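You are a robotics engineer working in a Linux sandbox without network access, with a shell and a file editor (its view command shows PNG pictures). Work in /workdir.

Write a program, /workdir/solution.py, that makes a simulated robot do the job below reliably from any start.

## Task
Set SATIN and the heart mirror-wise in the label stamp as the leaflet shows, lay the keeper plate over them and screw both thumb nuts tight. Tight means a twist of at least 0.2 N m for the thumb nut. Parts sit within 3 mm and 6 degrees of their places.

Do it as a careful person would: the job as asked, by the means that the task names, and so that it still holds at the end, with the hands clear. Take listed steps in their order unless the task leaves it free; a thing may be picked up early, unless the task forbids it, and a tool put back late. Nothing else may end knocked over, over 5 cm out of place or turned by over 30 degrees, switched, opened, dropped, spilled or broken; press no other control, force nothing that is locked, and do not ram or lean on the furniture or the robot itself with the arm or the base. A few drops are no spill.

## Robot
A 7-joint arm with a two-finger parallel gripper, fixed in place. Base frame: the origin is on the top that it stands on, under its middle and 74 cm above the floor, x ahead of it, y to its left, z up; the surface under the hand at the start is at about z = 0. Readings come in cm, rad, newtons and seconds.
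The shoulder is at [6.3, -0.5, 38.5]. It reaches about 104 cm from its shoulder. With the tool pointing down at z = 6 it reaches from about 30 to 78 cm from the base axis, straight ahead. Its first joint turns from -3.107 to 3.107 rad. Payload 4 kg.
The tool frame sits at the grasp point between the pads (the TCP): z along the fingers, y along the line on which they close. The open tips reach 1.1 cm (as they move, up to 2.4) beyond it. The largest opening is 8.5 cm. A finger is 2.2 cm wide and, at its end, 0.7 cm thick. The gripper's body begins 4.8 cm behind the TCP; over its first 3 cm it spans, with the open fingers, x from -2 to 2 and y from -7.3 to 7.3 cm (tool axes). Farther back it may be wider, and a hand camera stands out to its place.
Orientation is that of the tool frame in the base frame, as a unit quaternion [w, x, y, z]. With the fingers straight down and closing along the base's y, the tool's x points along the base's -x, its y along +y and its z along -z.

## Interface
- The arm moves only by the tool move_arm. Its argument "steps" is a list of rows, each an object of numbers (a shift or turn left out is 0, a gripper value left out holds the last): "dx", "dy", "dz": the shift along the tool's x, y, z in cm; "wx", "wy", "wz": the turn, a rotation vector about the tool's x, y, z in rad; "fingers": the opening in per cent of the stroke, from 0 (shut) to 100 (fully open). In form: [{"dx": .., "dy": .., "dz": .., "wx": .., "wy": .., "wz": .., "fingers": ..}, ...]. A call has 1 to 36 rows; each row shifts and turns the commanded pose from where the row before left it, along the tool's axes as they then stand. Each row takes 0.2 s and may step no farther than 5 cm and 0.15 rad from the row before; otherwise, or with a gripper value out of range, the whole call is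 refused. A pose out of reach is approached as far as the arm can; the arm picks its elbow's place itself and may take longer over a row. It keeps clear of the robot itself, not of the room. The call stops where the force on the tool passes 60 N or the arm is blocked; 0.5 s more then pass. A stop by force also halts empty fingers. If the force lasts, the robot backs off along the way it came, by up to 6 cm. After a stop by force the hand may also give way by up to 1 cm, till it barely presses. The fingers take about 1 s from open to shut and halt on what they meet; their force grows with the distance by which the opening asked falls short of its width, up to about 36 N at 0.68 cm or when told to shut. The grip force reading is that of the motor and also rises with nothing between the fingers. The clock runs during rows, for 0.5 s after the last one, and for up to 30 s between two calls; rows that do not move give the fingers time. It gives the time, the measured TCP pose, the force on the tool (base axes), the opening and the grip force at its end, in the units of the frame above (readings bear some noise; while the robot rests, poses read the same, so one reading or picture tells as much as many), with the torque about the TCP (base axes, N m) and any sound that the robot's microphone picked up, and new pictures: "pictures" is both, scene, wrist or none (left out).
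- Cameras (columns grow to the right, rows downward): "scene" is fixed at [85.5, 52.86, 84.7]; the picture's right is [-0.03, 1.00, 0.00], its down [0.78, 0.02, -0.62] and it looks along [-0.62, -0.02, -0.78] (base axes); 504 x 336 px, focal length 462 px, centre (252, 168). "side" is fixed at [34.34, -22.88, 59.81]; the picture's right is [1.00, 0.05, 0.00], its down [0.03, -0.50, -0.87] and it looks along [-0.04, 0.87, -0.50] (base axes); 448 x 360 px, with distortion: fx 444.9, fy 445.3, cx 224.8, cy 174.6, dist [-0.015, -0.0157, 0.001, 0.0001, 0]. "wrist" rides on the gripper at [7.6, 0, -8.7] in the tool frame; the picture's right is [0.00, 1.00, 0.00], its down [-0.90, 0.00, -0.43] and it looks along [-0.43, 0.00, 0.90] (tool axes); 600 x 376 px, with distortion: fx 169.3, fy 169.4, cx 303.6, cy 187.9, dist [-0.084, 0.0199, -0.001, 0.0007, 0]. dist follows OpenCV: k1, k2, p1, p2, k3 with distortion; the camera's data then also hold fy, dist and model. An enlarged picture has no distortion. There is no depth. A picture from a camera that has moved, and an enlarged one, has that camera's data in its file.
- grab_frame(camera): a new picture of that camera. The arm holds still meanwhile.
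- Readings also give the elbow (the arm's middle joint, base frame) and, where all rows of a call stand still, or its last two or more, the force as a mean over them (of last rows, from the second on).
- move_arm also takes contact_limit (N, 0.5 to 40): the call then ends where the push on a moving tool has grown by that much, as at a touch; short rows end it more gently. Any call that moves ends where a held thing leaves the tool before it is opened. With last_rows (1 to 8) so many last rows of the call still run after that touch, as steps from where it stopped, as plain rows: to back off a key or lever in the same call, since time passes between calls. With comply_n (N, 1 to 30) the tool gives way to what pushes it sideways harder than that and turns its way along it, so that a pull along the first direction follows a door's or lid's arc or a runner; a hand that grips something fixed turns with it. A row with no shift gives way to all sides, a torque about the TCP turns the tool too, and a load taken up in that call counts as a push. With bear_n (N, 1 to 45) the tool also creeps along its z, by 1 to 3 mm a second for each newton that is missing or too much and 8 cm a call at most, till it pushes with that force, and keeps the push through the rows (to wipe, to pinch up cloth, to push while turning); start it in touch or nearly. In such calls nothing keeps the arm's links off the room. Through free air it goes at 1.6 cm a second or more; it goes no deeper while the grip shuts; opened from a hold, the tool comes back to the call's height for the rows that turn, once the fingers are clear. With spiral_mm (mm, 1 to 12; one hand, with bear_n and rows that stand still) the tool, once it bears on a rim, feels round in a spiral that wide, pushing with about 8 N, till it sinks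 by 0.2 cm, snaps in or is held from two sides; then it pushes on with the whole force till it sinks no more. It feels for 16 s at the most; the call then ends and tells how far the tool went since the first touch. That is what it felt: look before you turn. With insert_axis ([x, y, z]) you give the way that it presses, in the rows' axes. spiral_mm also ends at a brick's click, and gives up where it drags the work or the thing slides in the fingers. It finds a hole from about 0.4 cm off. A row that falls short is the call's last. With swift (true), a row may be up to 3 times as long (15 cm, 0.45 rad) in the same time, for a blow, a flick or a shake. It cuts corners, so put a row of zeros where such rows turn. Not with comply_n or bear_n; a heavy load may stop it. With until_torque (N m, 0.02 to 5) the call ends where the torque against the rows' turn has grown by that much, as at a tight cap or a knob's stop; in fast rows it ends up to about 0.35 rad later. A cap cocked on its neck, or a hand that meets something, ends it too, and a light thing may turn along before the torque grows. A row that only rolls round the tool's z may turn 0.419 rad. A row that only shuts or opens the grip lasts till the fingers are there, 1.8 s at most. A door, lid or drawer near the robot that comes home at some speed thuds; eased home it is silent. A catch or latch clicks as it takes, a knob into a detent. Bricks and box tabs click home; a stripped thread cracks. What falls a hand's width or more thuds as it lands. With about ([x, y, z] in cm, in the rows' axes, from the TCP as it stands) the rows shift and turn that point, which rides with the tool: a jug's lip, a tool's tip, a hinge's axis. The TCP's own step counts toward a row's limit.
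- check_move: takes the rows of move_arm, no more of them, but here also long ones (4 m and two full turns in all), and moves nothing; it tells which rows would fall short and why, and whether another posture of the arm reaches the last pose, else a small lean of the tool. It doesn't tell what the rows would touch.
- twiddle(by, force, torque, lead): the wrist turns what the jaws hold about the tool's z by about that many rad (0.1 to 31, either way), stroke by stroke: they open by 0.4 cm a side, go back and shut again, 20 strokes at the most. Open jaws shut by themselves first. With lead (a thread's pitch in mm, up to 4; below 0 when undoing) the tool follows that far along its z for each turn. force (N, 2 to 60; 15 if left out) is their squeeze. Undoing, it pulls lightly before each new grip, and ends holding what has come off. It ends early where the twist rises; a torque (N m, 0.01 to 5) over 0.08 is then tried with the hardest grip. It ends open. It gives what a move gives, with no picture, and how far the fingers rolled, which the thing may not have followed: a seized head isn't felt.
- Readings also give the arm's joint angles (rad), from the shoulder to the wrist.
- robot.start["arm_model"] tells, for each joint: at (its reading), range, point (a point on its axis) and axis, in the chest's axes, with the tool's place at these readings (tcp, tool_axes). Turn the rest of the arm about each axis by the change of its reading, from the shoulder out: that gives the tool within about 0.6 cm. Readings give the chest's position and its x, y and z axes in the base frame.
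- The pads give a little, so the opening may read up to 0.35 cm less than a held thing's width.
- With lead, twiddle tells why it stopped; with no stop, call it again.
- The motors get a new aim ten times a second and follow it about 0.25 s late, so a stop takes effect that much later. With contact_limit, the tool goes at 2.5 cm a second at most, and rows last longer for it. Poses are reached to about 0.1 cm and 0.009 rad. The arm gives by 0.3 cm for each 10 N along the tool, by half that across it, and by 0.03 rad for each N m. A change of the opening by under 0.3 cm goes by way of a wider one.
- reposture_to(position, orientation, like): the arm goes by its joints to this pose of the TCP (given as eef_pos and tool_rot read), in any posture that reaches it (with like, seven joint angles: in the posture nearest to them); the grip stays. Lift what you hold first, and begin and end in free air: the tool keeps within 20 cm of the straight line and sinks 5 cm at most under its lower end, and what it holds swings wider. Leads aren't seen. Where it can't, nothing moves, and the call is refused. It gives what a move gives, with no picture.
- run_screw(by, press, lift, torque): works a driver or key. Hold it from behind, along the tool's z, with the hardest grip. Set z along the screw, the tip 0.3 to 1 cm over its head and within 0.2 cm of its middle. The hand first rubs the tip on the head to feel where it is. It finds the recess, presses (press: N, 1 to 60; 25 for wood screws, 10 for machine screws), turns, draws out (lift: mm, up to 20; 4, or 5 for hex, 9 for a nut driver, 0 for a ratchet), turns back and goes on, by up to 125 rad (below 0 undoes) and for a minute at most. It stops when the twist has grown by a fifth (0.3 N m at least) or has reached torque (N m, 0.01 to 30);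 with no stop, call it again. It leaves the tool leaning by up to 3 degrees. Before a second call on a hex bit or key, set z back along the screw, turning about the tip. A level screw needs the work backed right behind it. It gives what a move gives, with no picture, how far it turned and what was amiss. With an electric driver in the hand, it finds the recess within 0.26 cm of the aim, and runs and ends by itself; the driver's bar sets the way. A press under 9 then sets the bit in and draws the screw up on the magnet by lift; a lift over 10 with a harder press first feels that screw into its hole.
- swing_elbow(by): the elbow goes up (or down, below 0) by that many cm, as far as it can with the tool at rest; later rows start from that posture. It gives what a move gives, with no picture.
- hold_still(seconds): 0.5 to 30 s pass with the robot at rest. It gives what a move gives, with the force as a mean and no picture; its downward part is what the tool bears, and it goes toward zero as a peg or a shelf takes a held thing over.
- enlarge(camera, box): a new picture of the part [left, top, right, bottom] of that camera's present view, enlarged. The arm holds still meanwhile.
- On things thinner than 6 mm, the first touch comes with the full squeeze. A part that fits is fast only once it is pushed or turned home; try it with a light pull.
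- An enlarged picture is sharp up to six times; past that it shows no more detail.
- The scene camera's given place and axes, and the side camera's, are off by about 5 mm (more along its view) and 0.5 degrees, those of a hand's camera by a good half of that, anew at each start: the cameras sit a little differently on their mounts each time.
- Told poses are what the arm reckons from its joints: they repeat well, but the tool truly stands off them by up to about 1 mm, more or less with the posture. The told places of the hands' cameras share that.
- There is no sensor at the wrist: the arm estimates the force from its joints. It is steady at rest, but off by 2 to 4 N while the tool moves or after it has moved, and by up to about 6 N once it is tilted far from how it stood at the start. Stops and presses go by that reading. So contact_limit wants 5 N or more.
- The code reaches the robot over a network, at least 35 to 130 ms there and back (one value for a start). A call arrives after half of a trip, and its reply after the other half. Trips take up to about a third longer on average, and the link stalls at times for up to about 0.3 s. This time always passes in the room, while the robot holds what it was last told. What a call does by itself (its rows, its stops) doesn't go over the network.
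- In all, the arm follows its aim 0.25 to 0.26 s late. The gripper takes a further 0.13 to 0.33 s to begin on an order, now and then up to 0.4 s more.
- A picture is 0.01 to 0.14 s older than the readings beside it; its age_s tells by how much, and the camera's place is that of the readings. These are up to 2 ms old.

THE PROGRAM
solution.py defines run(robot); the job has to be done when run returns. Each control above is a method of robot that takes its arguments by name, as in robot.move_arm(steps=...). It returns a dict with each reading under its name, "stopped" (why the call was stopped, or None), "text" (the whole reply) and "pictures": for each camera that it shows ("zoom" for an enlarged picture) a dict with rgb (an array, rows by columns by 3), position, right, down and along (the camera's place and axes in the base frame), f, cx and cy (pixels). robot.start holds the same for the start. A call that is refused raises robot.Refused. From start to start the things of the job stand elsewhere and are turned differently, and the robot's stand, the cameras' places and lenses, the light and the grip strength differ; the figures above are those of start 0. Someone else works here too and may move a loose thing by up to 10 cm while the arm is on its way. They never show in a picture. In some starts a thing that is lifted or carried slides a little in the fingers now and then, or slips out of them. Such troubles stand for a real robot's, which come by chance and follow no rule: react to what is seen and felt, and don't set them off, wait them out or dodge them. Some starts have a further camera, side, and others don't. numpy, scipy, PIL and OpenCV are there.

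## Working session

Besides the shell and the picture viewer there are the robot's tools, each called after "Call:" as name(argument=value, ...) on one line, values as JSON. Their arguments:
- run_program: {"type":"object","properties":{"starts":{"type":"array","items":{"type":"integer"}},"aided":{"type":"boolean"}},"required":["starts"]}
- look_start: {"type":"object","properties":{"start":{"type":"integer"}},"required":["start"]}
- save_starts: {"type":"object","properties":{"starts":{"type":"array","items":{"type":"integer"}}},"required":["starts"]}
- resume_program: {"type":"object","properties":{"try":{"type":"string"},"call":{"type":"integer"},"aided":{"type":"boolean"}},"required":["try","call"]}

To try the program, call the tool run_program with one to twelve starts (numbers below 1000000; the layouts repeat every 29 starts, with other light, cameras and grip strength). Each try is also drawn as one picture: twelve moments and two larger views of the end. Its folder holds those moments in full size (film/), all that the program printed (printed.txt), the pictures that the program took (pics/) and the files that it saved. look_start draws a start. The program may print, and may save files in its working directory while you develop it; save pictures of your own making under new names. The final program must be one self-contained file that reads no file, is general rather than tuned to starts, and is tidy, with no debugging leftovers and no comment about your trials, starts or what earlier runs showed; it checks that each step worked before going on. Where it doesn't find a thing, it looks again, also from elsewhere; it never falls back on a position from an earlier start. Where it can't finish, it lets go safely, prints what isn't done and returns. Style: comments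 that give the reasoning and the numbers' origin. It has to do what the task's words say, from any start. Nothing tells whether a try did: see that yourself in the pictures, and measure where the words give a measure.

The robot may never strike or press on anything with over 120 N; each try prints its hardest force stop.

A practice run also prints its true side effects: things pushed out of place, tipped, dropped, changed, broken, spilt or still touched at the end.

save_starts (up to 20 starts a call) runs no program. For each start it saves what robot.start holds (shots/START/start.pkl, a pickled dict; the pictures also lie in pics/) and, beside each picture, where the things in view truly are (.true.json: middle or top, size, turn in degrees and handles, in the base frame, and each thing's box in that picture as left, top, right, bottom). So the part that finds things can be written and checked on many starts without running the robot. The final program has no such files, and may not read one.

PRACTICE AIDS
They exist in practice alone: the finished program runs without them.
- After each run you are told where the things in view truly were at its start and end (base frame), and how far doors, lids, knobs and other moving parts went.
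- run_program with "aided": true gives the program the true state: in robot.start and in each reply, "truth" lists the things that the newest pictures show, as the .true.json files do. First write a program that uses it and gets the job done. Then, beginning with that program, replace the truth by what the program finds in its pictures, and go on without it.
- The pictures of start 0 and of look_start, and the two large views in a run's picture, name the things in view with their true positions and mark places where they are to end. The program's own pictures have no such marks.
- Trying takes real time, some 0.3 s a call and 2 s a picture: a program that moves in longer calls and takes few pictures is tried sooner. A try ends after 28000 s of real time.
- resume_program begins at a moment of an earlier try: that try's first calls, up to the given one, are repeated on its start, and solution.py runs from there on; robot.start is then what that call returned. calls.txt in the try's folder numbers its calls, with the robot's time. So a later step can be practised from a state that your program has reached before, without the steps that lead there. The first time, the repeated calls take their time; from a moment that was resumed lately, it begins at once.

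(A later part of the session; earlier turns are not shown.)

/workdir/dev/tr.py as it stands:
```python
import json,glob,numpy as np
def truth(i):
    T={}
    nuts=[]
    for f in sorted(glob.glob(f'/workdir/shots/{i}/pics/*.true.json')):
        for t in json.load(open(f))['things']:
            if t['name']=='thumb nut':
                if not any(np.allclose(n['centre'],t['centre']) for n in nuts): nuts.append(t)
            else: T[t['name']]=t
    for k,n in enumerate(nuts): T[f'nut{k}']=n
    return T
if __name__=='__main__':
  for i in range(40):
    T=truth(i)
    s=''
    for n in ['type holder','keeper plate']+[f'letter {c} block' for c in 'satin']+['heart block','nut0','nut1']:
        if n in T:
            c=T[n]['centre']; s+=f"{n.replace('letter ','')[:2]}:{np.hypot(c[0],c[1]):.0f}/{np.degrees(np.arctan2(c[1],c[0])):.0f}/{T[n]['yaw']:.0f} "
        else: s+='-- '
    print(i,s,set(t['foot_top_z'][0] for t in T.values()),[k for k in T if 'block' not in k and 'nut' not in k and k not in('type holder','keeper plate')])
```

```bash
cd /workdir; sed -i "s/t\['foot_top_z'\]\[0\] for t in T.values()/t.get('foot_top_z',[None])[0] for t in T.values()/" dev/tr.py; python3 dev/tr.py; python3 -c "
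import sys; sys.path.insert(0,'dev')
from tr import truth
for i in (1,3,4,5):
  for k,t in truth(i).items():
    if 'block' not in k and 'nut' not in k: print(i,t)
"
```

```text
0 ty:53/56/-132 ke:86/63/45 s :56/75/123 a :75/55/-1 t :66/63/96 i :70/78/89 n :43/94/-155 he:74/70/41 nu:73/60/99 nu:73/50/60  {1.2, 2.4} []
1 ty:36/12/136 ke:41/-19/-135 s :70/29/-162 a :46/-2/133 t :61/9/-94 i :79/24/-26 n :43/22/41 he:67/17/82 nu:49/-17/31 nu:46/12/-46  {0.9, 1.2, 2.4, 0.0} ['stamp leaflet', 'stamp kit board']
2 ty:57/21/160 ke:46/-7/-135 s :67/9/87 a :77/15/154 t :57/-0/100 i :76/23/-164 n :43/1/27 he:84/28/-67 nu:33/-11/23 nu:42/14/167  {0.0, 1.2, 2.4} ['stamp kit board']
3 ty:56/15/97 ke:80/26/-1 s :59/49/-25 a :70/18/-156 t :69/34/90 i :52/38/22 n :72/38/90 he:61/31/137 nu:75/11/159 nu:73/16/-38  {0.8, 1.2, 2.4, 0.0} ['stamp kit board', 'stamp leaflet']
4 ty:39/24/-162 ke:37/-3/-90 s :29/38/-116 a :66/53/-132 t :58/56/84 i :68/45/-35 n :57/40/119 he:64/42/77 nu:44/-11/-173 nu:18/-21/82  {None, 1.2, 2.4} ['red scrunchie']
5 ty:41/13/155 ke:41/-21/-135 s :53/17/77 a :34/-15/72 t :84/20/-157 i :60/24/2 n :77/17/23 he:67/4/-103 nu:59/-5/-68 nu:26/-11/95  {0.0, 1.2, 2.4} ['stamp kit board', 'stamp leaflet']
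6 ty:48/4/-135 ke:40/-21/-135 s :75/9/178 a :64/15/43 t :84/14/111 i :71/26/-146 n :42/16/-172 he:58/26/2 nu:60/-2/-8 nu:24/-31/86  {0.0, 1.2, 2.4} ['stamp leaflet', 'stamp kit board']
7 ty:59/40/79 ke:81/27/0 s :32/38/69 a :50/21/9 t :56/50/-124 i :64/27/178 n :44/64/146 he:47/44/32 nu:77/22/141 nu:55/17/-138  {0.0, 1.2, 2.4, None, 0.4} ['stamp kit board', 'stamp leaflet', 'ribbon reel', 'red scrunchie', 'order tray']
8 ty:52/22/-80 ke:80/25/-2 s :29/47/64 a :50/36/-26 t :70/34/-118 i :46/48/133 n :55/53/-157 he:38/49/-129 nu:77/12/-40 nu:84/11/158  {0.0, 1.2, 2.4, None, 0.4} ['stamp kit board', 'stamp leaflet', 'ribbon reel', 'red scrunchie']
9 ty:47/17/147 ke:46/-7/-135 s :70/10/157 a :82/28/-78 t :60/20/-160 i :74/27/94 n :64/17/169 he:77/13/-168 nu:75/8/165 nu:58/-8/143  {0.0, 1.2, 2.4} ['stamp kit board']
10 ty:52/17/83 ke:86/17/-1 s :47/34/-113 a :36/48/-171 t :66/27/-26 i :68/32/-19 n :52/43/131 he:42/17/15 nu:82/8/33 nu:60/13/-116  {-0.1, 1.2, 2.4, 0.0, 0.4, None} ['ribbon reel', 'hair pin tin', 'order tray', 'red scrunchie', 'pink hair claw', 'left window handle']
11 ty:66/80/-146 ke:83/67/45 s :60/61/-127 a :75/55/107 t :57/93/92 i :55/72/-98 n :44/103/98 he:43/84/-85 nu:66/59/171 nu:88/72/-75  {1.2, 2.4} []
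12 ty:56/-2/-39 ke:37/-31/-135 s :72/6/-22 a :70/15/-97 t :62/16/-62 i :60/28/97 n :33/4/-96 he:70/22/-168 nu:52/-16/3 nu:26/3/20  {None, 1.2, 2.4, 0.0, 0.4} ['red scrunchie', 'ribbon reel', 'stamp kit board', 'order tray', 'pink hair claw']
13 ty:49/34/107 ke:73/31/0 s :28/53/-117 a :66/27/68 t :34/41/-152 i :50/61/58 n :65/42/-124 he:34/83/85 nu:60/17/-134 nu:78/34/60  {0.0, 1.2, 2.4} ['stamp kit board']
14 ty:50/25/31 ke:45/-8/-134 s :65/13/81 a :70/12/-91 t :70/19/-59 i :79/12/28 n :67/29/-154 he:76/24/101 nu:66/4/-155 nu:57/-8/-89  {0.0, 1.2, 2.4} ['stamp kit board', 'stamp leaflet']
15 ty:61/2/129 ke:47/-7/-135 s :62/22/-16 a :74/31/54 t :54/27/165 i :83/11/-1 n :58/-5/167 he:67/25/100 nu:74/6/13 nu:32/-16/-62  {1.2, 2.4} []
16 ty:46/34/174 ke:81/27/0 s :37/47/-12 a :59/19/99 t :31/50/-50 i :51/63/-160 n :60/41/158 he:68/22/-104 nu:84/32/-137 nu:66/17/124  {1.2, 2.4} []
17 ty:56/15/0 ke:80/25/2 s :50/28/-68 a :47/45/179 t :68/20/167 i :65/35/-23 n :37/42/35 he:51/53/-15 nu:58/34/-140 nu:88/29/167  {0.0, 1.2, 2.4, None, 0.4} ['stamp kit board', 'stamp leaflet', 'red scrunchie', 'ribbon reel']
18 ty:64/-6/-67 ke:81/-18/-45 s :41/11/39 a :38/-8/-101 t :34/-6/75 i :57/11/176 n :58/-28/-70 he:36/22/-132 nu:69/-26/121 nu:49/-18/147  {0.0, 1.2, 2.4} ['stamp kit board']
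19 ty:65/21/-7 ke:83/22/0 s :48/39/129 a :56/49/-133 t :58/36/-56 i :48/57/-81 n :42/36/103 he:50/34/-26 nu:81/9/163 nu:67/12/-55  {0.0, 1.2, 2.4, None, 0.4} ['stamp kit board', 'stamp leaflet', 'ribbon reel', 'red scrunchie']
20 ty:75/22/44 ke:53/1/-132 s :62/29/-34 a :76/15/145 t :94/19/-157 i :71/12/144 n :75/32/-132 he:51/19/-112 nu:76/6/59 nu:42/-4/-66  {0.0, 1.2, 2.4, None} ['stamp leaflet', 'stamp kit board', 'satin scarf', 'teal scrunchie']
21 ty:54/19/-176 ke:73/30/1 s :51/65/45 a :47/73/-104 t :39/31/171 i :57/43/70 n :52/30/31 he:55/50/58 nu:75/23/141 nu:41/28/-83  {0.0, 1.2, 2.4, None, 0.4} ['stamp leaflet', 'stamp kit board', 'ribbon reel', 'red scrunchie']
22 ty:65/21/74 ke:82/21/-2 s :70/34/51 a :49/24/179 t :55/34/115 i :60/40/-73 n :44/36/-160 he:58/28/-12 nu:77/11/-126 nu:90/13/-153  {1.2, 2.4} []
23 ty:67/57/-83 ke:86/63/45 s :45/96/72 a :77/50/-33 t :43/79/-63 i :71/68/-23 n :64/68/114 he:32/85/-44 nu:50/54/-165 nu:69/74/76  {0.0, 1.2, 2.4} []
24 ty:58/-2/-99 ke:39/-19/-136 s :64/25/-28 a :81/18/-105 t :47/22/-154 i :67/29/77 n :54/22/-94 he:50/18/-91 nu:30/-31/-104 nu:48/-18/-55  {0.0, 1.2, 2.4} ['stamp kit board', 'stamp leaflet']
25 ty:57/10/-65 ke:84/21/0 s :38/60/73 a :70/34/-95 t :47/54/-82 i :43/39/106 n :47/35/-100 he:32/53/9 nu:58/28/108 nu:77/33/-10  {0.8, 0.0, 2.4, 1.2} ['stamp kit board']
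26 ty:60/48/179 ke:80/26/-1 s :50/56/133 a :73/24/-109 t :46/26/-41 i :42/67/-144 n :50/34/112 he:45/48/128 nu:55/17/105 nu:65/17/95  {0.0, 1.2, 2.4} ['stamp kit board', 'stamp leaflet']
27 ty:63/-9/17 ke:81/-18/-45 s :58/-0/115 a :75/-11/85 t :43/14/46 i :54/7/97 n :44/-9/-19 he:35/-15/-35 nu:85/-28/160 nu:76/-30/125  {1.2, 2.4} []
28 ty:62/13/58 ke:46/-7/-135 s :68/28/125 a :35/10/128 t :88/26/89 i :85/22/110 n :49/25/152 he:64/4/-160 nu:42/19/107 nu:50/20/-43  {0.0, 1.2, 2.4} ['stamp kit board', 'stamp leaflet']
29 ty:53/56/-132 ke:86/63/45 s :56/75/123 a :75/55/0 t :66/63/96 i :70/78/89 n :43/94/-155 he:74/70/41 nu:73/60/99 nu:73/50/60  {0.0, 1.2, 2.4} ['stamp kit board']
30 ty:36/12/136 ke:41/-19/-135 s :70/29/-162 a :46/-2/133 t :61/9/-94 i :79/24/-26 n :43/22/41 he:67/17/82 nu:49/-17/31 nu:46/12/-46  {0.9, 1.2, 2.4} []
31 ty:57/21/160 ke:46/-7/-135 s :67/9/87 a :77/15/154 t :57/-0/100 i :76/23/-164 n :43/1/27 he:84/28/-67 nu:33/-11/23 nu:42/14/167  {1.2, 2.4} []
32 ty:56/15/97 ke:80/26/-1 s :59/49/-25 a :70/18/-156 t :69/34/90 i :52/38/22 n :72/38/90 he:61/31/137 nu:75/11/159 nu:73/16/-38  {0.8, 1.2, 2.4, 0.0} ['stamp kit board']
33 ty:39/24/-162 ke:37/-3/-90 s :29/38/-116 a :66/53/-132 t :58/56/84 i :68/45/-35 n :57/40/119 he:64/42/77 nu:44/-11/-173 nu:18/-21/82  {0.0, 1.2, 2.4, None, 0.4} ['stamp kit board', 'stamp leaflet', 'ribbon reel', 'red scrunchie', 'order tray', 'hair pin tin']
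34 ty:41/13/155 ke:41/-21/-135 s :53/17/77 a :34/-15/72 t :84/20/-157 i :60/24/2 n :77/17/23 he:67/4/-103 nu:59/-5/-68 nu:26/-11/95  {0.0, 1.2, 2.4} []
35 ty:48/4/-135 ke:40/-21/-135 s :75/9/178 a :64/15/43 t :84/14/111 i :71/26/-146 n :42/16/-172 he:58/26/2 nu:60/-2/-8 nu:24/-31/86  {0.0, 1.2, 2.4} ['stamp kit board', 'stamp leaflet']
36 ty:59/40/79 ke:81/27/0 s :32/38/69 a :50/21/9 t :56/50/-124 i :64/27/178 n :44/64/146 he:47/44/32 nu:77/22/141 nu:55/17/-138  {0.0, 1.2, 2.4, None, 0.4} ['stamp kit board', 'stamp leaflet', 'red scrunchie', 'ribbon reel', 'order tray']
37 ty:52/22/-80 ke:80/25/-2 s :29/47/64 a :50/36/-26 t :70/34/-118 i :46/48/133 n :55/53/-157 he:38/49/-129 nu:77/12/-40 nu:84/11/158  {None, 1.2, 2.4, 0.0, 0.4} ['red scrunchie', 'ribbon reel', 'order tray', 'stamp kit board', 'pink hair claw', 'hair pin tin']
38 ty:47/17/147 ke:46/-7/-135 s :70/10/157 a :82/28/-78 t :60/20/-160 i :75/27/94 n :64/17/169 he:77/13/-168 nu:75/8/165 nu:58/-9/143  {1.2, 2.4} []
39 ty:52/17/83 ke:86/17/-1 s :47/34/-113 a :36/48/-171 t :66/27/-26 i :68/32/-19 n :52/43/131 he:42/17/15 nu:82/8/33 nu:60/13/-116  {-0.1, 1.2, 2.4, None, 0.0, 0.4} ['stamp kit board', 'red scrunchie', 'ribbon reel', 'stamp leaflet', 'order tray']
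1 {'name': 'type holder', 'centre': [34.8, 7.4, 3.8], 'size': [18.0, 7.0, 5.4], 'yaw': 136.0, 'tilt': 1, 'foot_top_z': [0.9, 6.6], 'box': [365, 11, 457, 110]}
1 {'name': 'keeper plate', 'centre': [38.5, -13.1, 2.7], 'size': [17.2, 4.6, 0.5], 'yaw': -135.0, 'tilt': 0, 'foot_top_z': [2.4, 2.9], 'box': [281, 39, 349, 118]}
1 {'name': 'stamp leaflet', 'centre': [70.6, -16.9, 14.5], 'size': [42.0, 19.3, 26.5], 'yaw': -135.0, 'tilt': 0, 'foot_top_z': [1.2, 27.7], 'box': [166, 130, 363, 302]}
1 {'name': 'stamp kit board', 'centre': [57.6, -3.9, 1.2], 'size': [72.0, 58.0, 2.4], 'yaw': -135.0, 'tilt': 0, 'foot_top_z': [0.0, 2.4], 'box': [180, -41, 498, 262]}
3 {'name': 'type holder', 'centre': [54.1, 14.4, 3.7], 'size': [18.0, 7.0, 5.4], 'yaw': 97.0, 'tilt': 2, 'foot_top_z': [0.8, 6.7], 'box': [186, 173, 258, 206]}
3 {'name': 'keeper plate', 'centre': [72.4, 34.9, 2.7], 'size': [17.2, 4.6, 0.5], 'yaw': -1.0, 'tilt': 0, 'foot_top_z': [2.4, 2.9], 'box': [294, 221, 310, 266]}
3 {'name': 'stamp kit board', 'centre': [52.5, 42.2, 1.2], 'size': [72.0, 58.0, 2.4], 'yaw': -1.0, 'tilt': 0, 'foot_top_z': [0.0, 2.4], 'box': [175, -8, 506, 271]}
3 {'name': 'stamp leaflet', 'centre': [52.7, 60.6, 14.5], 'size': [42.0, 19.3, 26.5], 'yaw': -1.0, 'tilt': 0, 'foot_top_z': [1.2, 27.7], 'box': [350, 31, 762, 373]}
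4 {'name': 'type holder', 'centre': [35.9, 15.9, 3.9], 'size': [18.0, 7.0, 5.4], 'yaw': -162.0, 'tilt': 0, 'foot_top_z': [1.2, 6.6], 'box': [204, 168, 255, 224]}
4 {'name': 'keeper plate', 'centre': [36.5, -2.0, 2.7], 'size': [17.2, 4.6, 0.5], 'yaw': -90.0, 'tilt': 0, 'foot_top_z': [2.4, 2.9], 'box': [145, 195, 202, 209]}
4 {'name': 'red scrunchie', 'centre': [31.0, 61.4, 1.4], 'corners': [[33.6, 60.1, 1.3], [32.6, 63.6, 1.3], [28.5, 62.7, 1.4], [29.7, 58.9, 1.3]], 'top_z': 2.6, 'own_corners': [[28.7, 63.0, 1.4], [29.0, 59.4, 1.3], [33.4, 59.6, 1.3], [33.3, 63.0, 1.4]], 'lies_open': 0.71, 'box': [379, 175, 399, 194]}
5 {'name': 'type holder', 'centre': [40.1, 9.5, 3.9], 'size': [18.0, 7.0, 5.4], 'yaw': 155.0, 'tilt': 0, 'foot_top_z': [1.2, 6.6], 'box': [291, 3, 374, 125]}
5 {'name': 'keeper plate', 'centre': [38.0, -14.3, 2.7], 'size': [17.2, 4.6, 0.5], 'yaw': -135.0, 'tilt': 0, 'foot_top_z': [2.4, 2.9], 'box': [144, 2, 243, 108]}
5 {'name': 'stamp kit board', 'centre': [57.2, -5.3, 1.2], 'size': [72.0, 58.0, 2.4], 'yaw': -135.0, 'tilt': 0, 'foot_top_z': [0.0, 2.4], 'box': [37, -56, 441, 281]}
5 {'name': 'stamp leaflet', 'centre': [70.1, -18.4, 14.5], 'size': [42.0, 19.3, 26.5], 'yaw': -135.0, 'tilt': 0, 'foot_top_z': [1.2, 27.7], 'box': [-172, 108, 297, 418]}
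```

```bash
cd /workdir; cat > solution.py <<'E'
import numpy as np, cv2
def run(robot):
    print(robot.start.get('truth'))
    print([m for m in dir(robot) if not m.startswith('_')])
    for box in ([35,55,225,185],[35,55,135,125],[115,55,215,125],[45,115,145,185],[125,105,225,175],[165,220,270,300]):
        r=robot.enlarge(camera='side',box=box)
        print(r['text'],{k:(v if k!='rgb' else v.shape) for k,v in r['pictures']['zoom'].items()}, r.keys())
    for box in ([180,160,270,240],[335,205,430,285],[280,170,360,245],[260,240,320,290],[255,130,345,165],[320,90,460,200]):
        r=robot.enlarge(camera='scene',box=box)
        print(r['text'],{k:(v if k!='rgb' else v.shape) for k,v in r['pictures']['zoom'].items()})
    r=robot.enlarge(camera='wrist',box=[320,0,440,120])
    print(r['text'],{k:(v if k!='rgb' else v.shape) for k,v in r['pictures']['zoom'].items()})
    r=robot.check_move(steps=[{'dx':0,'dy':45,'dz':24}])
    print(r)
    r=robot.check_move(steps=[{'dx':0,'dy':5,'dz':24}])
    print(r)
E
python3 - <<'E'
import pickle,numpy as np
for i in range(0,29,3):
    s=pickle.load(open(f'/workdir/shots/{i}/start.pkl','rb'))
    m=s['arm_model'];P=np.array(m['point'])
    print(i,s['chest position'],P[0],np.round(np.linalg.norm(np.diff(np.vstack([P,m['tcp']]),axis=0),axis=1),2),m['range'][3])
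E
```

```text
0 [-0.01, -0.04, 38.47] [  6.     0.   -12.83] [12.84 21.05 21.05 20.86 10.59 16.75 14.2 ] [0.03491, 2.53073]
3 [0.0, 0.0, 38.48] [  6.     0.   -12.83] [12.84 21.05 21.04 20.85 10.59 16.75 14.2 ] [0.03491, 2.53073]
6 [0.01, 0.0, 38.49] [  6.     0.   -12.83] [12.84 21.05 21.05 20.85 10.6  16.74 14.21] [0.03491, 2.53073]
9 [-0.02, 0.0, 38.49] [  6.     0.   -12.83] [12.84 21.05 21.04 20.86 10.59 16.75 14.2 ] [0.03491, 2.53073]
12 [0.01, -0.0, 38.47] [  6.     0.   -12.83] [12.84 21.05 21.05 20.86 10.59 16.75 14.2 ] [0.03491, 2.53073]
15 [-0.0, -0.0, 38.49] [  6.     0.   -12.83] [12.84 21.05 21.05 20.85 10.59 16.74 14.21] [0.03491, 2.53073]
18 [0.01, -0.0, 38.46] [  6.     0.   -12.83] [12.84 21.05 21.05 20.85 10.59 16.75 14.2 ] [0.03491, 2.53073]
21 [0.01, -0.01, 38.47] [  6.     0.   -12.83] [12.84 21.05 21.04 20.86 10.59 16.74 14.21] [0.03491, 2.53073]
24 [-0.0, 0.01, 38.49] [  6.     0.   -12.83] [12.84 21.05 21.05 20.86 10.59 16.74 14.21] [0.03491, 2.53073]
27 [0.0, -0.0, 38.48] [  6.     0.   -12.83] [12.84 21.05 21.05 20.85 10.59 16.74 14.21] [0.03491, 2.53073]
```

Call:
run_program(starts=[0], aided=true)

```text
start 0: the program ran to its end; ended at 1 s after 15 calls; force stops 0; side effects: none; picture: runs/004_start0/film.png
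truly, at the start (base frame, cm): type holder middle [29.6, 44.1, 3.9], turned -132.0 degrees; letter s block middle [14.9, 54.4, 2.7], turned 123.0 degrees; letter a block middle [42.7, 61.3, 2.7], turned -1.0 degrees; letter t block middle [29.9, 59.0, 2.7], turned 96.0 degrees; letter i block middle [14.3, 68.4, 2.7], turned 89.0 degrees; letter n block middle [-3.2, 43.0, 2.7], turned -155.0 degrees; heart block middle [25.2, 69.3, 2.7], turned 41.0 degrees; keeper plate middle [39.3, 76.7, 2.7], turned 45.0 degrees; thumb nut middle [36.8, 63.6, 2.0], turned 99.0 degrees; thumb nut middle [47.2, 55.4, 2.0], turned 60.0 degrees
truly, at the end (base frame, cm): type holder middle [29.6, 44.1, 3.9], turned -132.0 degrees; letter s block middle [14.9, 54.4, 2.7], turned 123.0 degrees; letter a block middle [42.7, 61.3, 2.7], turned -1.0 degrees; letter t block middle [29.9, 59.0, 2.7], turned 96.0 degrees; letter i block middle [14.3, 68.4, 2.7], turned 89.0 degrees; letter n block middle [-3.2, 43.0, 2.7], turned -155.0 degrees; heart block middle [25.2, 69.3, 2.7], turned 41.0 degrees; keeper plate middle [39.3, 76.7, 2.7], turned 45.0 degrees; thumb nut middle [36.8, 63.6, 2.0], turned 99.0 degrees; thumb nut middle [47.2, 55.4, 2.0], turned 60.0 degrees
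t_top_z': [1.2, 4.3]}, {'name': 'letter a block', 'centre': [42.7, 61.3, 2.7], 'size': [1.6, 2.4, 3.0], 'yaw': -1.0, 'tilt': 0, 'foot_top_z': [1.2, 4.3]}, {'name': 'letter t block', 'centre': [29.9, 59.0, 2.7], 'size': [1.6, 2.4, 3.0], 'yaw': 96.0, 'tilt': 0, 'foot_top_z': [1.2, 4.3]}, {'name': 'letter i block', 'centre': [14.3, 68.4, 2.7], 'size': [1.6, 2.4, 3.0], 'yaw': 89.0, 'tilt': 0, 'foot_top_z': [1.2, 4.3]}, {'name': 'letter n block', 'centre': [-3.2, 43.0, 2.7], 'size': [1.6, 2.4, 3.0], 'yaw': -155.0, 'tilt': 0, 'foot_top_z': [1.2, 4.3]}, {'name': 'heart block', 'centre': [25.2, 69.3, 2.7], 'size': [1.6, 2.4, 3.0], 'yaw': 41.0, 'tilt': 0, 'foot_top_z': [1.2, 4.3]}, {'name': 'keeper plate', 'centre': [39.3, 76.7, 2.7], 'size': [17.2, 4.6, 0.5], 'yaw': 45.0, 'tilt': 0, 'foot_top_z': [2.4, 2.9]}, {'name': 'thumb nut', 'centre': [36.8, 63.6, 2.0], 'size': [2.6, 2.6, 1.6], 'yaw': 99.0, 'tilt': 0, 'foot_top_z': [1.2, 2.8]}, {'name': 'thumb nut', 'centre': [47.2, 55.4, 2.0], 'size': [2.6, 2.6, 1.6], 'yaw': 60.0, 'tilt': 0, 'foot_top_z': [1.2, 2.8]}], 'pictures': {}}
{'stopped': None, 'text': 'every row is in reach', 'every row is in reach': '', 'truth': [{'name': 'type holder', 'centre': [29.6, 44.1, 3.9], 'size': [18.0, 7.0, 5.4], 'yaw': -132.0, 'tilt': 0, 'foot_top_z': [1.2, 6.6]}, {'name': 'letter s block', 'centre': [14.9, 54.4, 2.7], 'size': [1.6, 2.4, 3.0], 'yaw': 123.0, 'tilt': 0, 'foot_top_z': [1.2, 4.3]}, {'name': 'letter a block', 'centre': [42.7, 61.3, 2.7], 'size': [1.6, 2.4, 3.0], 'yaw': -1.0, 'tilt': 0, 'foot_top_z': [1.2, 4.3]}, {'name': 'letter t block', 'centre': [29.9, 59.0, 2.7], 'size': [1.6, 2.4, 3.0], 'yaw': 96.0, 'tilt': 0, 'foot_top_z': [1.2, 4.3]}, {'name': 'letter i block', 'centre': [14.3, 68.4, 2.7], 'size': [1.6, 2.4, 3.0], 'yaw': 89.0, 'tilt':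 0, 'foot_top_z': [1.2, 4.3]}, {'name': 'letter n block', 'centre': [-3.2, 43.0, 2.7], 'size': [1.6, 2.4, 3.0], 'yaw': -155.0, 'tilt': 0, 'foot_top_z': [1.2, 4.3]}, {'name': 'heart block', 'centre': [25.2, 69.3, 2.7], 'size': [1.6, 2.4, 3.0], 'yaw': 41.0, 'tilt': 0, 'foot_top_z': [1.2, 4.3]}, {'name': 'keeper plate', 'centre': [39.3, 76.7, 2.7], 'size': [17.2, 4.6, 0.5], 'yaw': 45.0, 'tilt': 0, 'foot_top_z': [2.4, 2.9]}, {'name': 'thumb nut', 'centre': [36.8, 63.6, 2.0], 'size': [2.6, 2.6, 1.6], 'yaw': 99.0, 'tilt': 0, 'foot_top_z': [1.2, 2.8]}, {'name': 'thumb nut', 'centre': [47.2, 55.4, 2.0], 'size': [2.6, 2.6, 1.6], 'yaw': 60.0, 'tilt': 0, 'foot_top_z': [1.2, 2.8]}], 'pictures': {}}
```

```bash
cd /workdir; ls runs/004_start0 runs/004_start0/pics; cut -c1-600 runs/004_start0/printed.txt; cat runs/004_start0/calls.txt | cut -c1-200
```

```text
runs/004_start0:
calls.txt
film
film.png
pics
printed.txt
solution.py

runs/004_start0/pics:
000_scene.json
000_scene.png
000_side.json
000_side.png
000_wrist.json
000_wrist.png
001_zoom.json
001_zoom.png
002_zoom.json
002_zoom.png
003_zoom.json
003_zoom.png
004_zoom.json
004_zoom.png
005_zoom.json
005_zoom.png
006_zoom.json
006_zoom.png
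007_zoom.json
007_zoom.png
008_zoom.json
008_zoom.png
009_zoom.json
009_zoom.png
010_zoom.json
010_zoom.png
011_zoom.json
011_zoom.png
012_zoom.json
012_zoom.png
013_zoom.json
013_zoom.png
[{'name': 'type holder', 'centre': [29.6, 44.1, 3.9], 'size': [18.0, 7.0, 5.4], 'yaw': -132.0, 'tilt': 0, 'foot_top_z': [1.2, 6.6]}, {'name': 'letter s block', 'centre': [14.9, 54.4, 2.7], 'size': [1.6, 2.4, 3.0], 'yaw': 123.0, 'tilt': 0, 'foot_top_z': [1.2, 4.3]}, {'name': 'letter a block', 'centre': [42.7, 61.3, 2.7], 'size': [1.6, 2.4, 3.0], 'yaw': -1.0, 'tilt': 0, 'foot_top_z': [1.2, 4.3]}, {'name': 'letter t block', 'centre': [29.9, 59.0, 2.7], 'size': [1.6, 2.4, 3.0], 'yaw': 96.0, 'tilt': 0, 'foot_top_z': [1.2, 4.3]}, {'name': 'letter i block', 'centre': [14.3, 68.4, 2.7], 'size': [1.6, 
['Refused', 'start']
2.35 times; it has an f, cx and cy of its own {'position': array([ 34.34, -22.88,  59.81]), 'right': array([0.9987, 0.0517, 0.    ]), 'down': array([ 0.0257, -0.4965, -0.8676]), 'along': array([-0.0449,  0.8665, -0.4972]), 'f': 1043.6, 'cx': 447.5, 'cy': 308.0, 'age_s': 0.118, 'rgb': (358, 448, 3)} dict_keys(['stopped', 'text', '2.35 times; it has an f, cx and cy of its own', 'truth', 'pictures'])
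4.44 times; it has an f, cx and cy of its own {'position': array([ 34.34, -22.88,  59.81]), 'right': array([0.9987, 0.0517, 0.    ]), 'down': array([ 0.0257, -0.4965, -0.8676]), 'along': array([-0.0449,  0.8665, -0.4972]), 'f': 1975.7, 'cx': 847.3, 'cy': 556.2, 'age_s': 0.111, 'rgb': (358, 448, 3)} dict_keys(['stopped', 'text', '4.44 times; it has an f, cx and cy of its own', 'truth', 'pictures'])
4.46 times; it has an f, cx and cy of its own {'position': array([ 34.34, -22.88,  59.81]), 'right': array([0.9987, 0.0517, 0.    ]), 'down': array([ 0.0257, -0.4965, -0.8676]), 'along': array([-0.0449,  0.8665, -0.4972]), 'f': 1985.6, 'cx': 491.5, 'cy': 557.4, 'age_s': 0.138, 'rgb': (358, 448, 3)} dict_keys(['stopped', 'text', '4.46 times; it has an f, cx and cy of its own', 'truth', 'pictures'])
4.45 times; it has an f, cx and cy of its own {'position': array([ 34.34, -22.88,  59.81]), 'right': array([0.9987, 0.0517, 0.    ]), 'down': array([ 0.0257, -0.4965, -0.8676]), 'along': array([-0.0449,  0.8665, -0.4972]), 'f': 1980.6, 'cx': 803.3, 'cy': 289.3, 'age_s': 0.131, 'rgb': (358, 448, 3)} dict_keys(['stopped', 'text', '4.45 times; it has an f, cx and cy of its own', 'truth', 'pictures'])
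4.47 times; it has an f, cx and cy of its own {'position': array([ 34.34, -22.88,  59.81]), 'right': array([0.9987, 0.0517, 0.    ]), 'down': array([ 0.0257, -0.4965, -0.8676]), 'along': array([-0.0449,  0.8665, -0.4972]), 'f': 1990.6, 'cx': 447.2, 'cy': 334.0, 'age_s': 0.135, 'rgb': (358, 448, 3)} dict_keys(['stopped', 'text', '4.47 times; it has an f, cx and cy of its own', 'truth', 'pictures'])
4.26 times; it has an f, cx and cy of its own {'position': array([ 34.34, -22.88,  59.81]), 'right': array([0.9987, 0.0517, 0.    ]), 'down': array([ 0.0257, -0.4965, -0.8676]), 'along': array([-0.0449,  0.8665, -0.4972]), 'f': 1896.6, 'cx': 255.1, 'cy': -184.9, 'age_s': 0.128, 'rgb': (358, 448, 3)} dict_keys(['stopped', 'text', '4.26 times; it has an f, cx and cy of its own', 'truth', 'pictures'])
4.20 times; it has an f, cx and cy of its own {'position': array([85.5 , 52.86, 84.7 ]), 'right': array([-0.0309,  0.9995,  0.    ]), 'down': array([ 0.7837,  0.0242, -0.6206]), 'along': array([-0.6203, -0.0192, -0.7841]), 'f': 1938.6, 'cx': 365.4, 'cy': 33.6, 'age_s': 0.126, 'rgb': (336, 504, 3)}
4.20 times; it has an f, cx and cy of its own {'position': array([85.5 , 52.86, 84.7 ]), 'right': array([-0.0309,  0.9995,  0.    ]), 'down': array([ 0.7837,  0.0242, -0.6206]), 'along': array([-0.6203, -0.0192, -0.7841]), 'f': 1938.6, 'cx': -296.1, 'cy': -155.4, 'age_s': 0.109, 'rgb': (336, 504, 3)}
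4.48 times; it has an f, cx and cy of its own {'position': array([85.5 , 52.86, 84.7 ]), 'right': array([-0.0309,  0.9995,  0.    ]), 'down': array([ 0.7837,  0.0242, -0.6206]), 'along': array([-0.6203, -0.0192, -0.7841]), 'f': 2067.9, 'cx': -52.6, 'cy': -9.0, 'age_s': 0.112, 'rgb': (336, 504, 3)}
6.72 times; it has an f, cx and cy of its own {'position': array([85.5 , 52.86, 84.7 ]), 'right': array([-0.0309,  0.9995,  0.    ]), 'down': array([ 0.7837,  0.0242, -0.6206]), 'along': array([-0.6203, -0.0192, -0.7841]), 'f': 3101.8, 'cx': -3.4, 'cy': -483.8, 'age_s': 0.116, 'rgb': (336, 504, 3)}
5.60 times; it has an f, cx and cy of its own {'position': array([85.5 , 52.86, 84.7 ]), 'right': array([-0.0309,  0.9995,  0.    ]), 'down': array([ 0.7837,  0.0242, -0.6206]), 'along': array([-0.6203, -0.0192, -0.7841]), 'f': 2584.8, 'cx': -16.8, 'cy': 282.8, 'age_s': 0.119, 'rgb': (336, 504, 3)}
3.05 times; it has an f, cx and cy of its own {'position': array([85.5 , 52.86, 84.7 ]), 'right': array([-0.0309,  0.9995,  0.    ]), 'down': array([ 0.7837,  0.0242, -0.6206]), 'along': array([-0.6203, -0.0192, -0.7841]), 'f': 1409.9, 'cx': -169.5, 'cy': 238.3, 'age_s': 0.112, 'rgb': (336, 504, 3)}
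2.77 times; it has an f, cx and cy of its own {'position': array([36.97, 31.19, 36.37]), 'right': array([-1.e-04,  1.e+00, -8.e-04]), 'down': array([9.027e-01, 5.000e-04, 4.303e-01]), 'along': array([ 4.303e-01, -7.000e-04, -9.027e-01]), 'f': 469.0, 'cx': 70.8, 'cy': 567.0, 'age_s': 0.115, 'rgb': (377, 600, 3)}
{'stopped': None, 'text': 'would fall short: row 1 (row 1: joint 4 at its end (1 is at the shoulder); short by 15.2 cm and 0.0 rad; no clear posture reaches the last pose from here)', 'would fall short': 'row 1 (row 1: joint 4 at its end (1 is at the shoulder); short by 15.2 cm and 0.0 rad; no clear posture reaches the last pose from here)', 'truth': [{'name': 'type holder', 'centre': [29.6, 44.1, 3.9], 'size': [18.0, 7.0, 5.4], 'yaw': -132.0, 'tilt': 0, 'foot_top_z': [1.2, 6.6]}, {'name': 'letter s block', 'centre': [14.9, 54.4, 2.7], 'size': [1.6, 2.4, 3.0], 'yaw': 123.0, 'tilt': 0, 'foot_to
{'stopped': None, 'text': 'every row is in reach', 'every row is in reach': '', 'truth': [{'name': 'type holder', 'centre': [29.6, 44.1, 3.9], 'size': [18.0, 7.0, 5.4], 'yaw': -132.0, 'tilt': 0, 'foot_top_z': [1.2, 6.6]}, {'name': 'letter s block', 'centre': [14.9, 54.4, 2.7], 'size': [1.6, 2.4, 3.0], 'yaw': 123.0, 'tilt': 0, 'foot_top_z': [1.2, 4.3]}, {'name': 'letter a block', 'centre': [42.7, 61.3, 2.7], 'size': [1.6, 2.4, 3.0], 'yaw': -1.0, 'tilt': 0, 'foot_top_z': [1.2, 4.3]}, {'name': 'letter t block', 'centre': [29.9, 59.0, 2.7], 'size': [1.6, 2.4, 3.0], 'yaw': 96.0, 'tilt': 0, 'foot_to
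1 0.1 s enlarge
2 0.1 s enlarge
3 0.2 s enlarge
4 0.2 s enlarge
5 0.3 s enlarge
6 0.4 s enlarge
7 0.4 s enlarge
8 0.5 s enlarge
9 0.6 s enlarge
10 0.6 s enlarge
11 0.7 s enlarge
12 0.8 s enlarge
13 0.8 s enlarge
14 0.9 s check_move
15 0.9 s check_move
```

```bash
cd /workdir; cat > dev/sheet.py <<'E'
import sys,cv2,numpy as np
out,cols,scale=sys.argv[1],int(sys.argv[2]),float(sys.argv[3])
ims=[]
for f in sys.argv[4:]:
    im=cv2.imread(f); im=cv2.resize(im,None,fx=scale,fy=scale,interpolation=cv2.INTER_CUBIC if scale>1 else cv2.INTER_AREA)
    cv2.putText(im,f.split('/')[-1][:-4],(3,14),0,0.45,(0,0,255),1); ims.append(im)
H=max(i.shape[0] for i in ims);W=max(i.shape[1] for i in ims)
rows=(len(ims)+cols-1)//cols
c=np.zeros((rows*H,cols*W,3),np.uint8)
for k,i in enumerate(ims): c[k//cols*H:k//cols*H+i.shape[0],k%cols*W:k%cols*W+i.shape[1]]=i
cv2.imwrite(out,c)
E
python3 dev/sheet.py dev/a.png 2 1.7 runs/004_start0/pics/00[2-5]_zoom.png;python3 dev/sheet.py dev/b.png 3 1.1 runs/004_start0/pics/00[6-9]_zoom.png runs/004_start0/pics/01[0-3]_zoom.png
```

```text
(no output)
```

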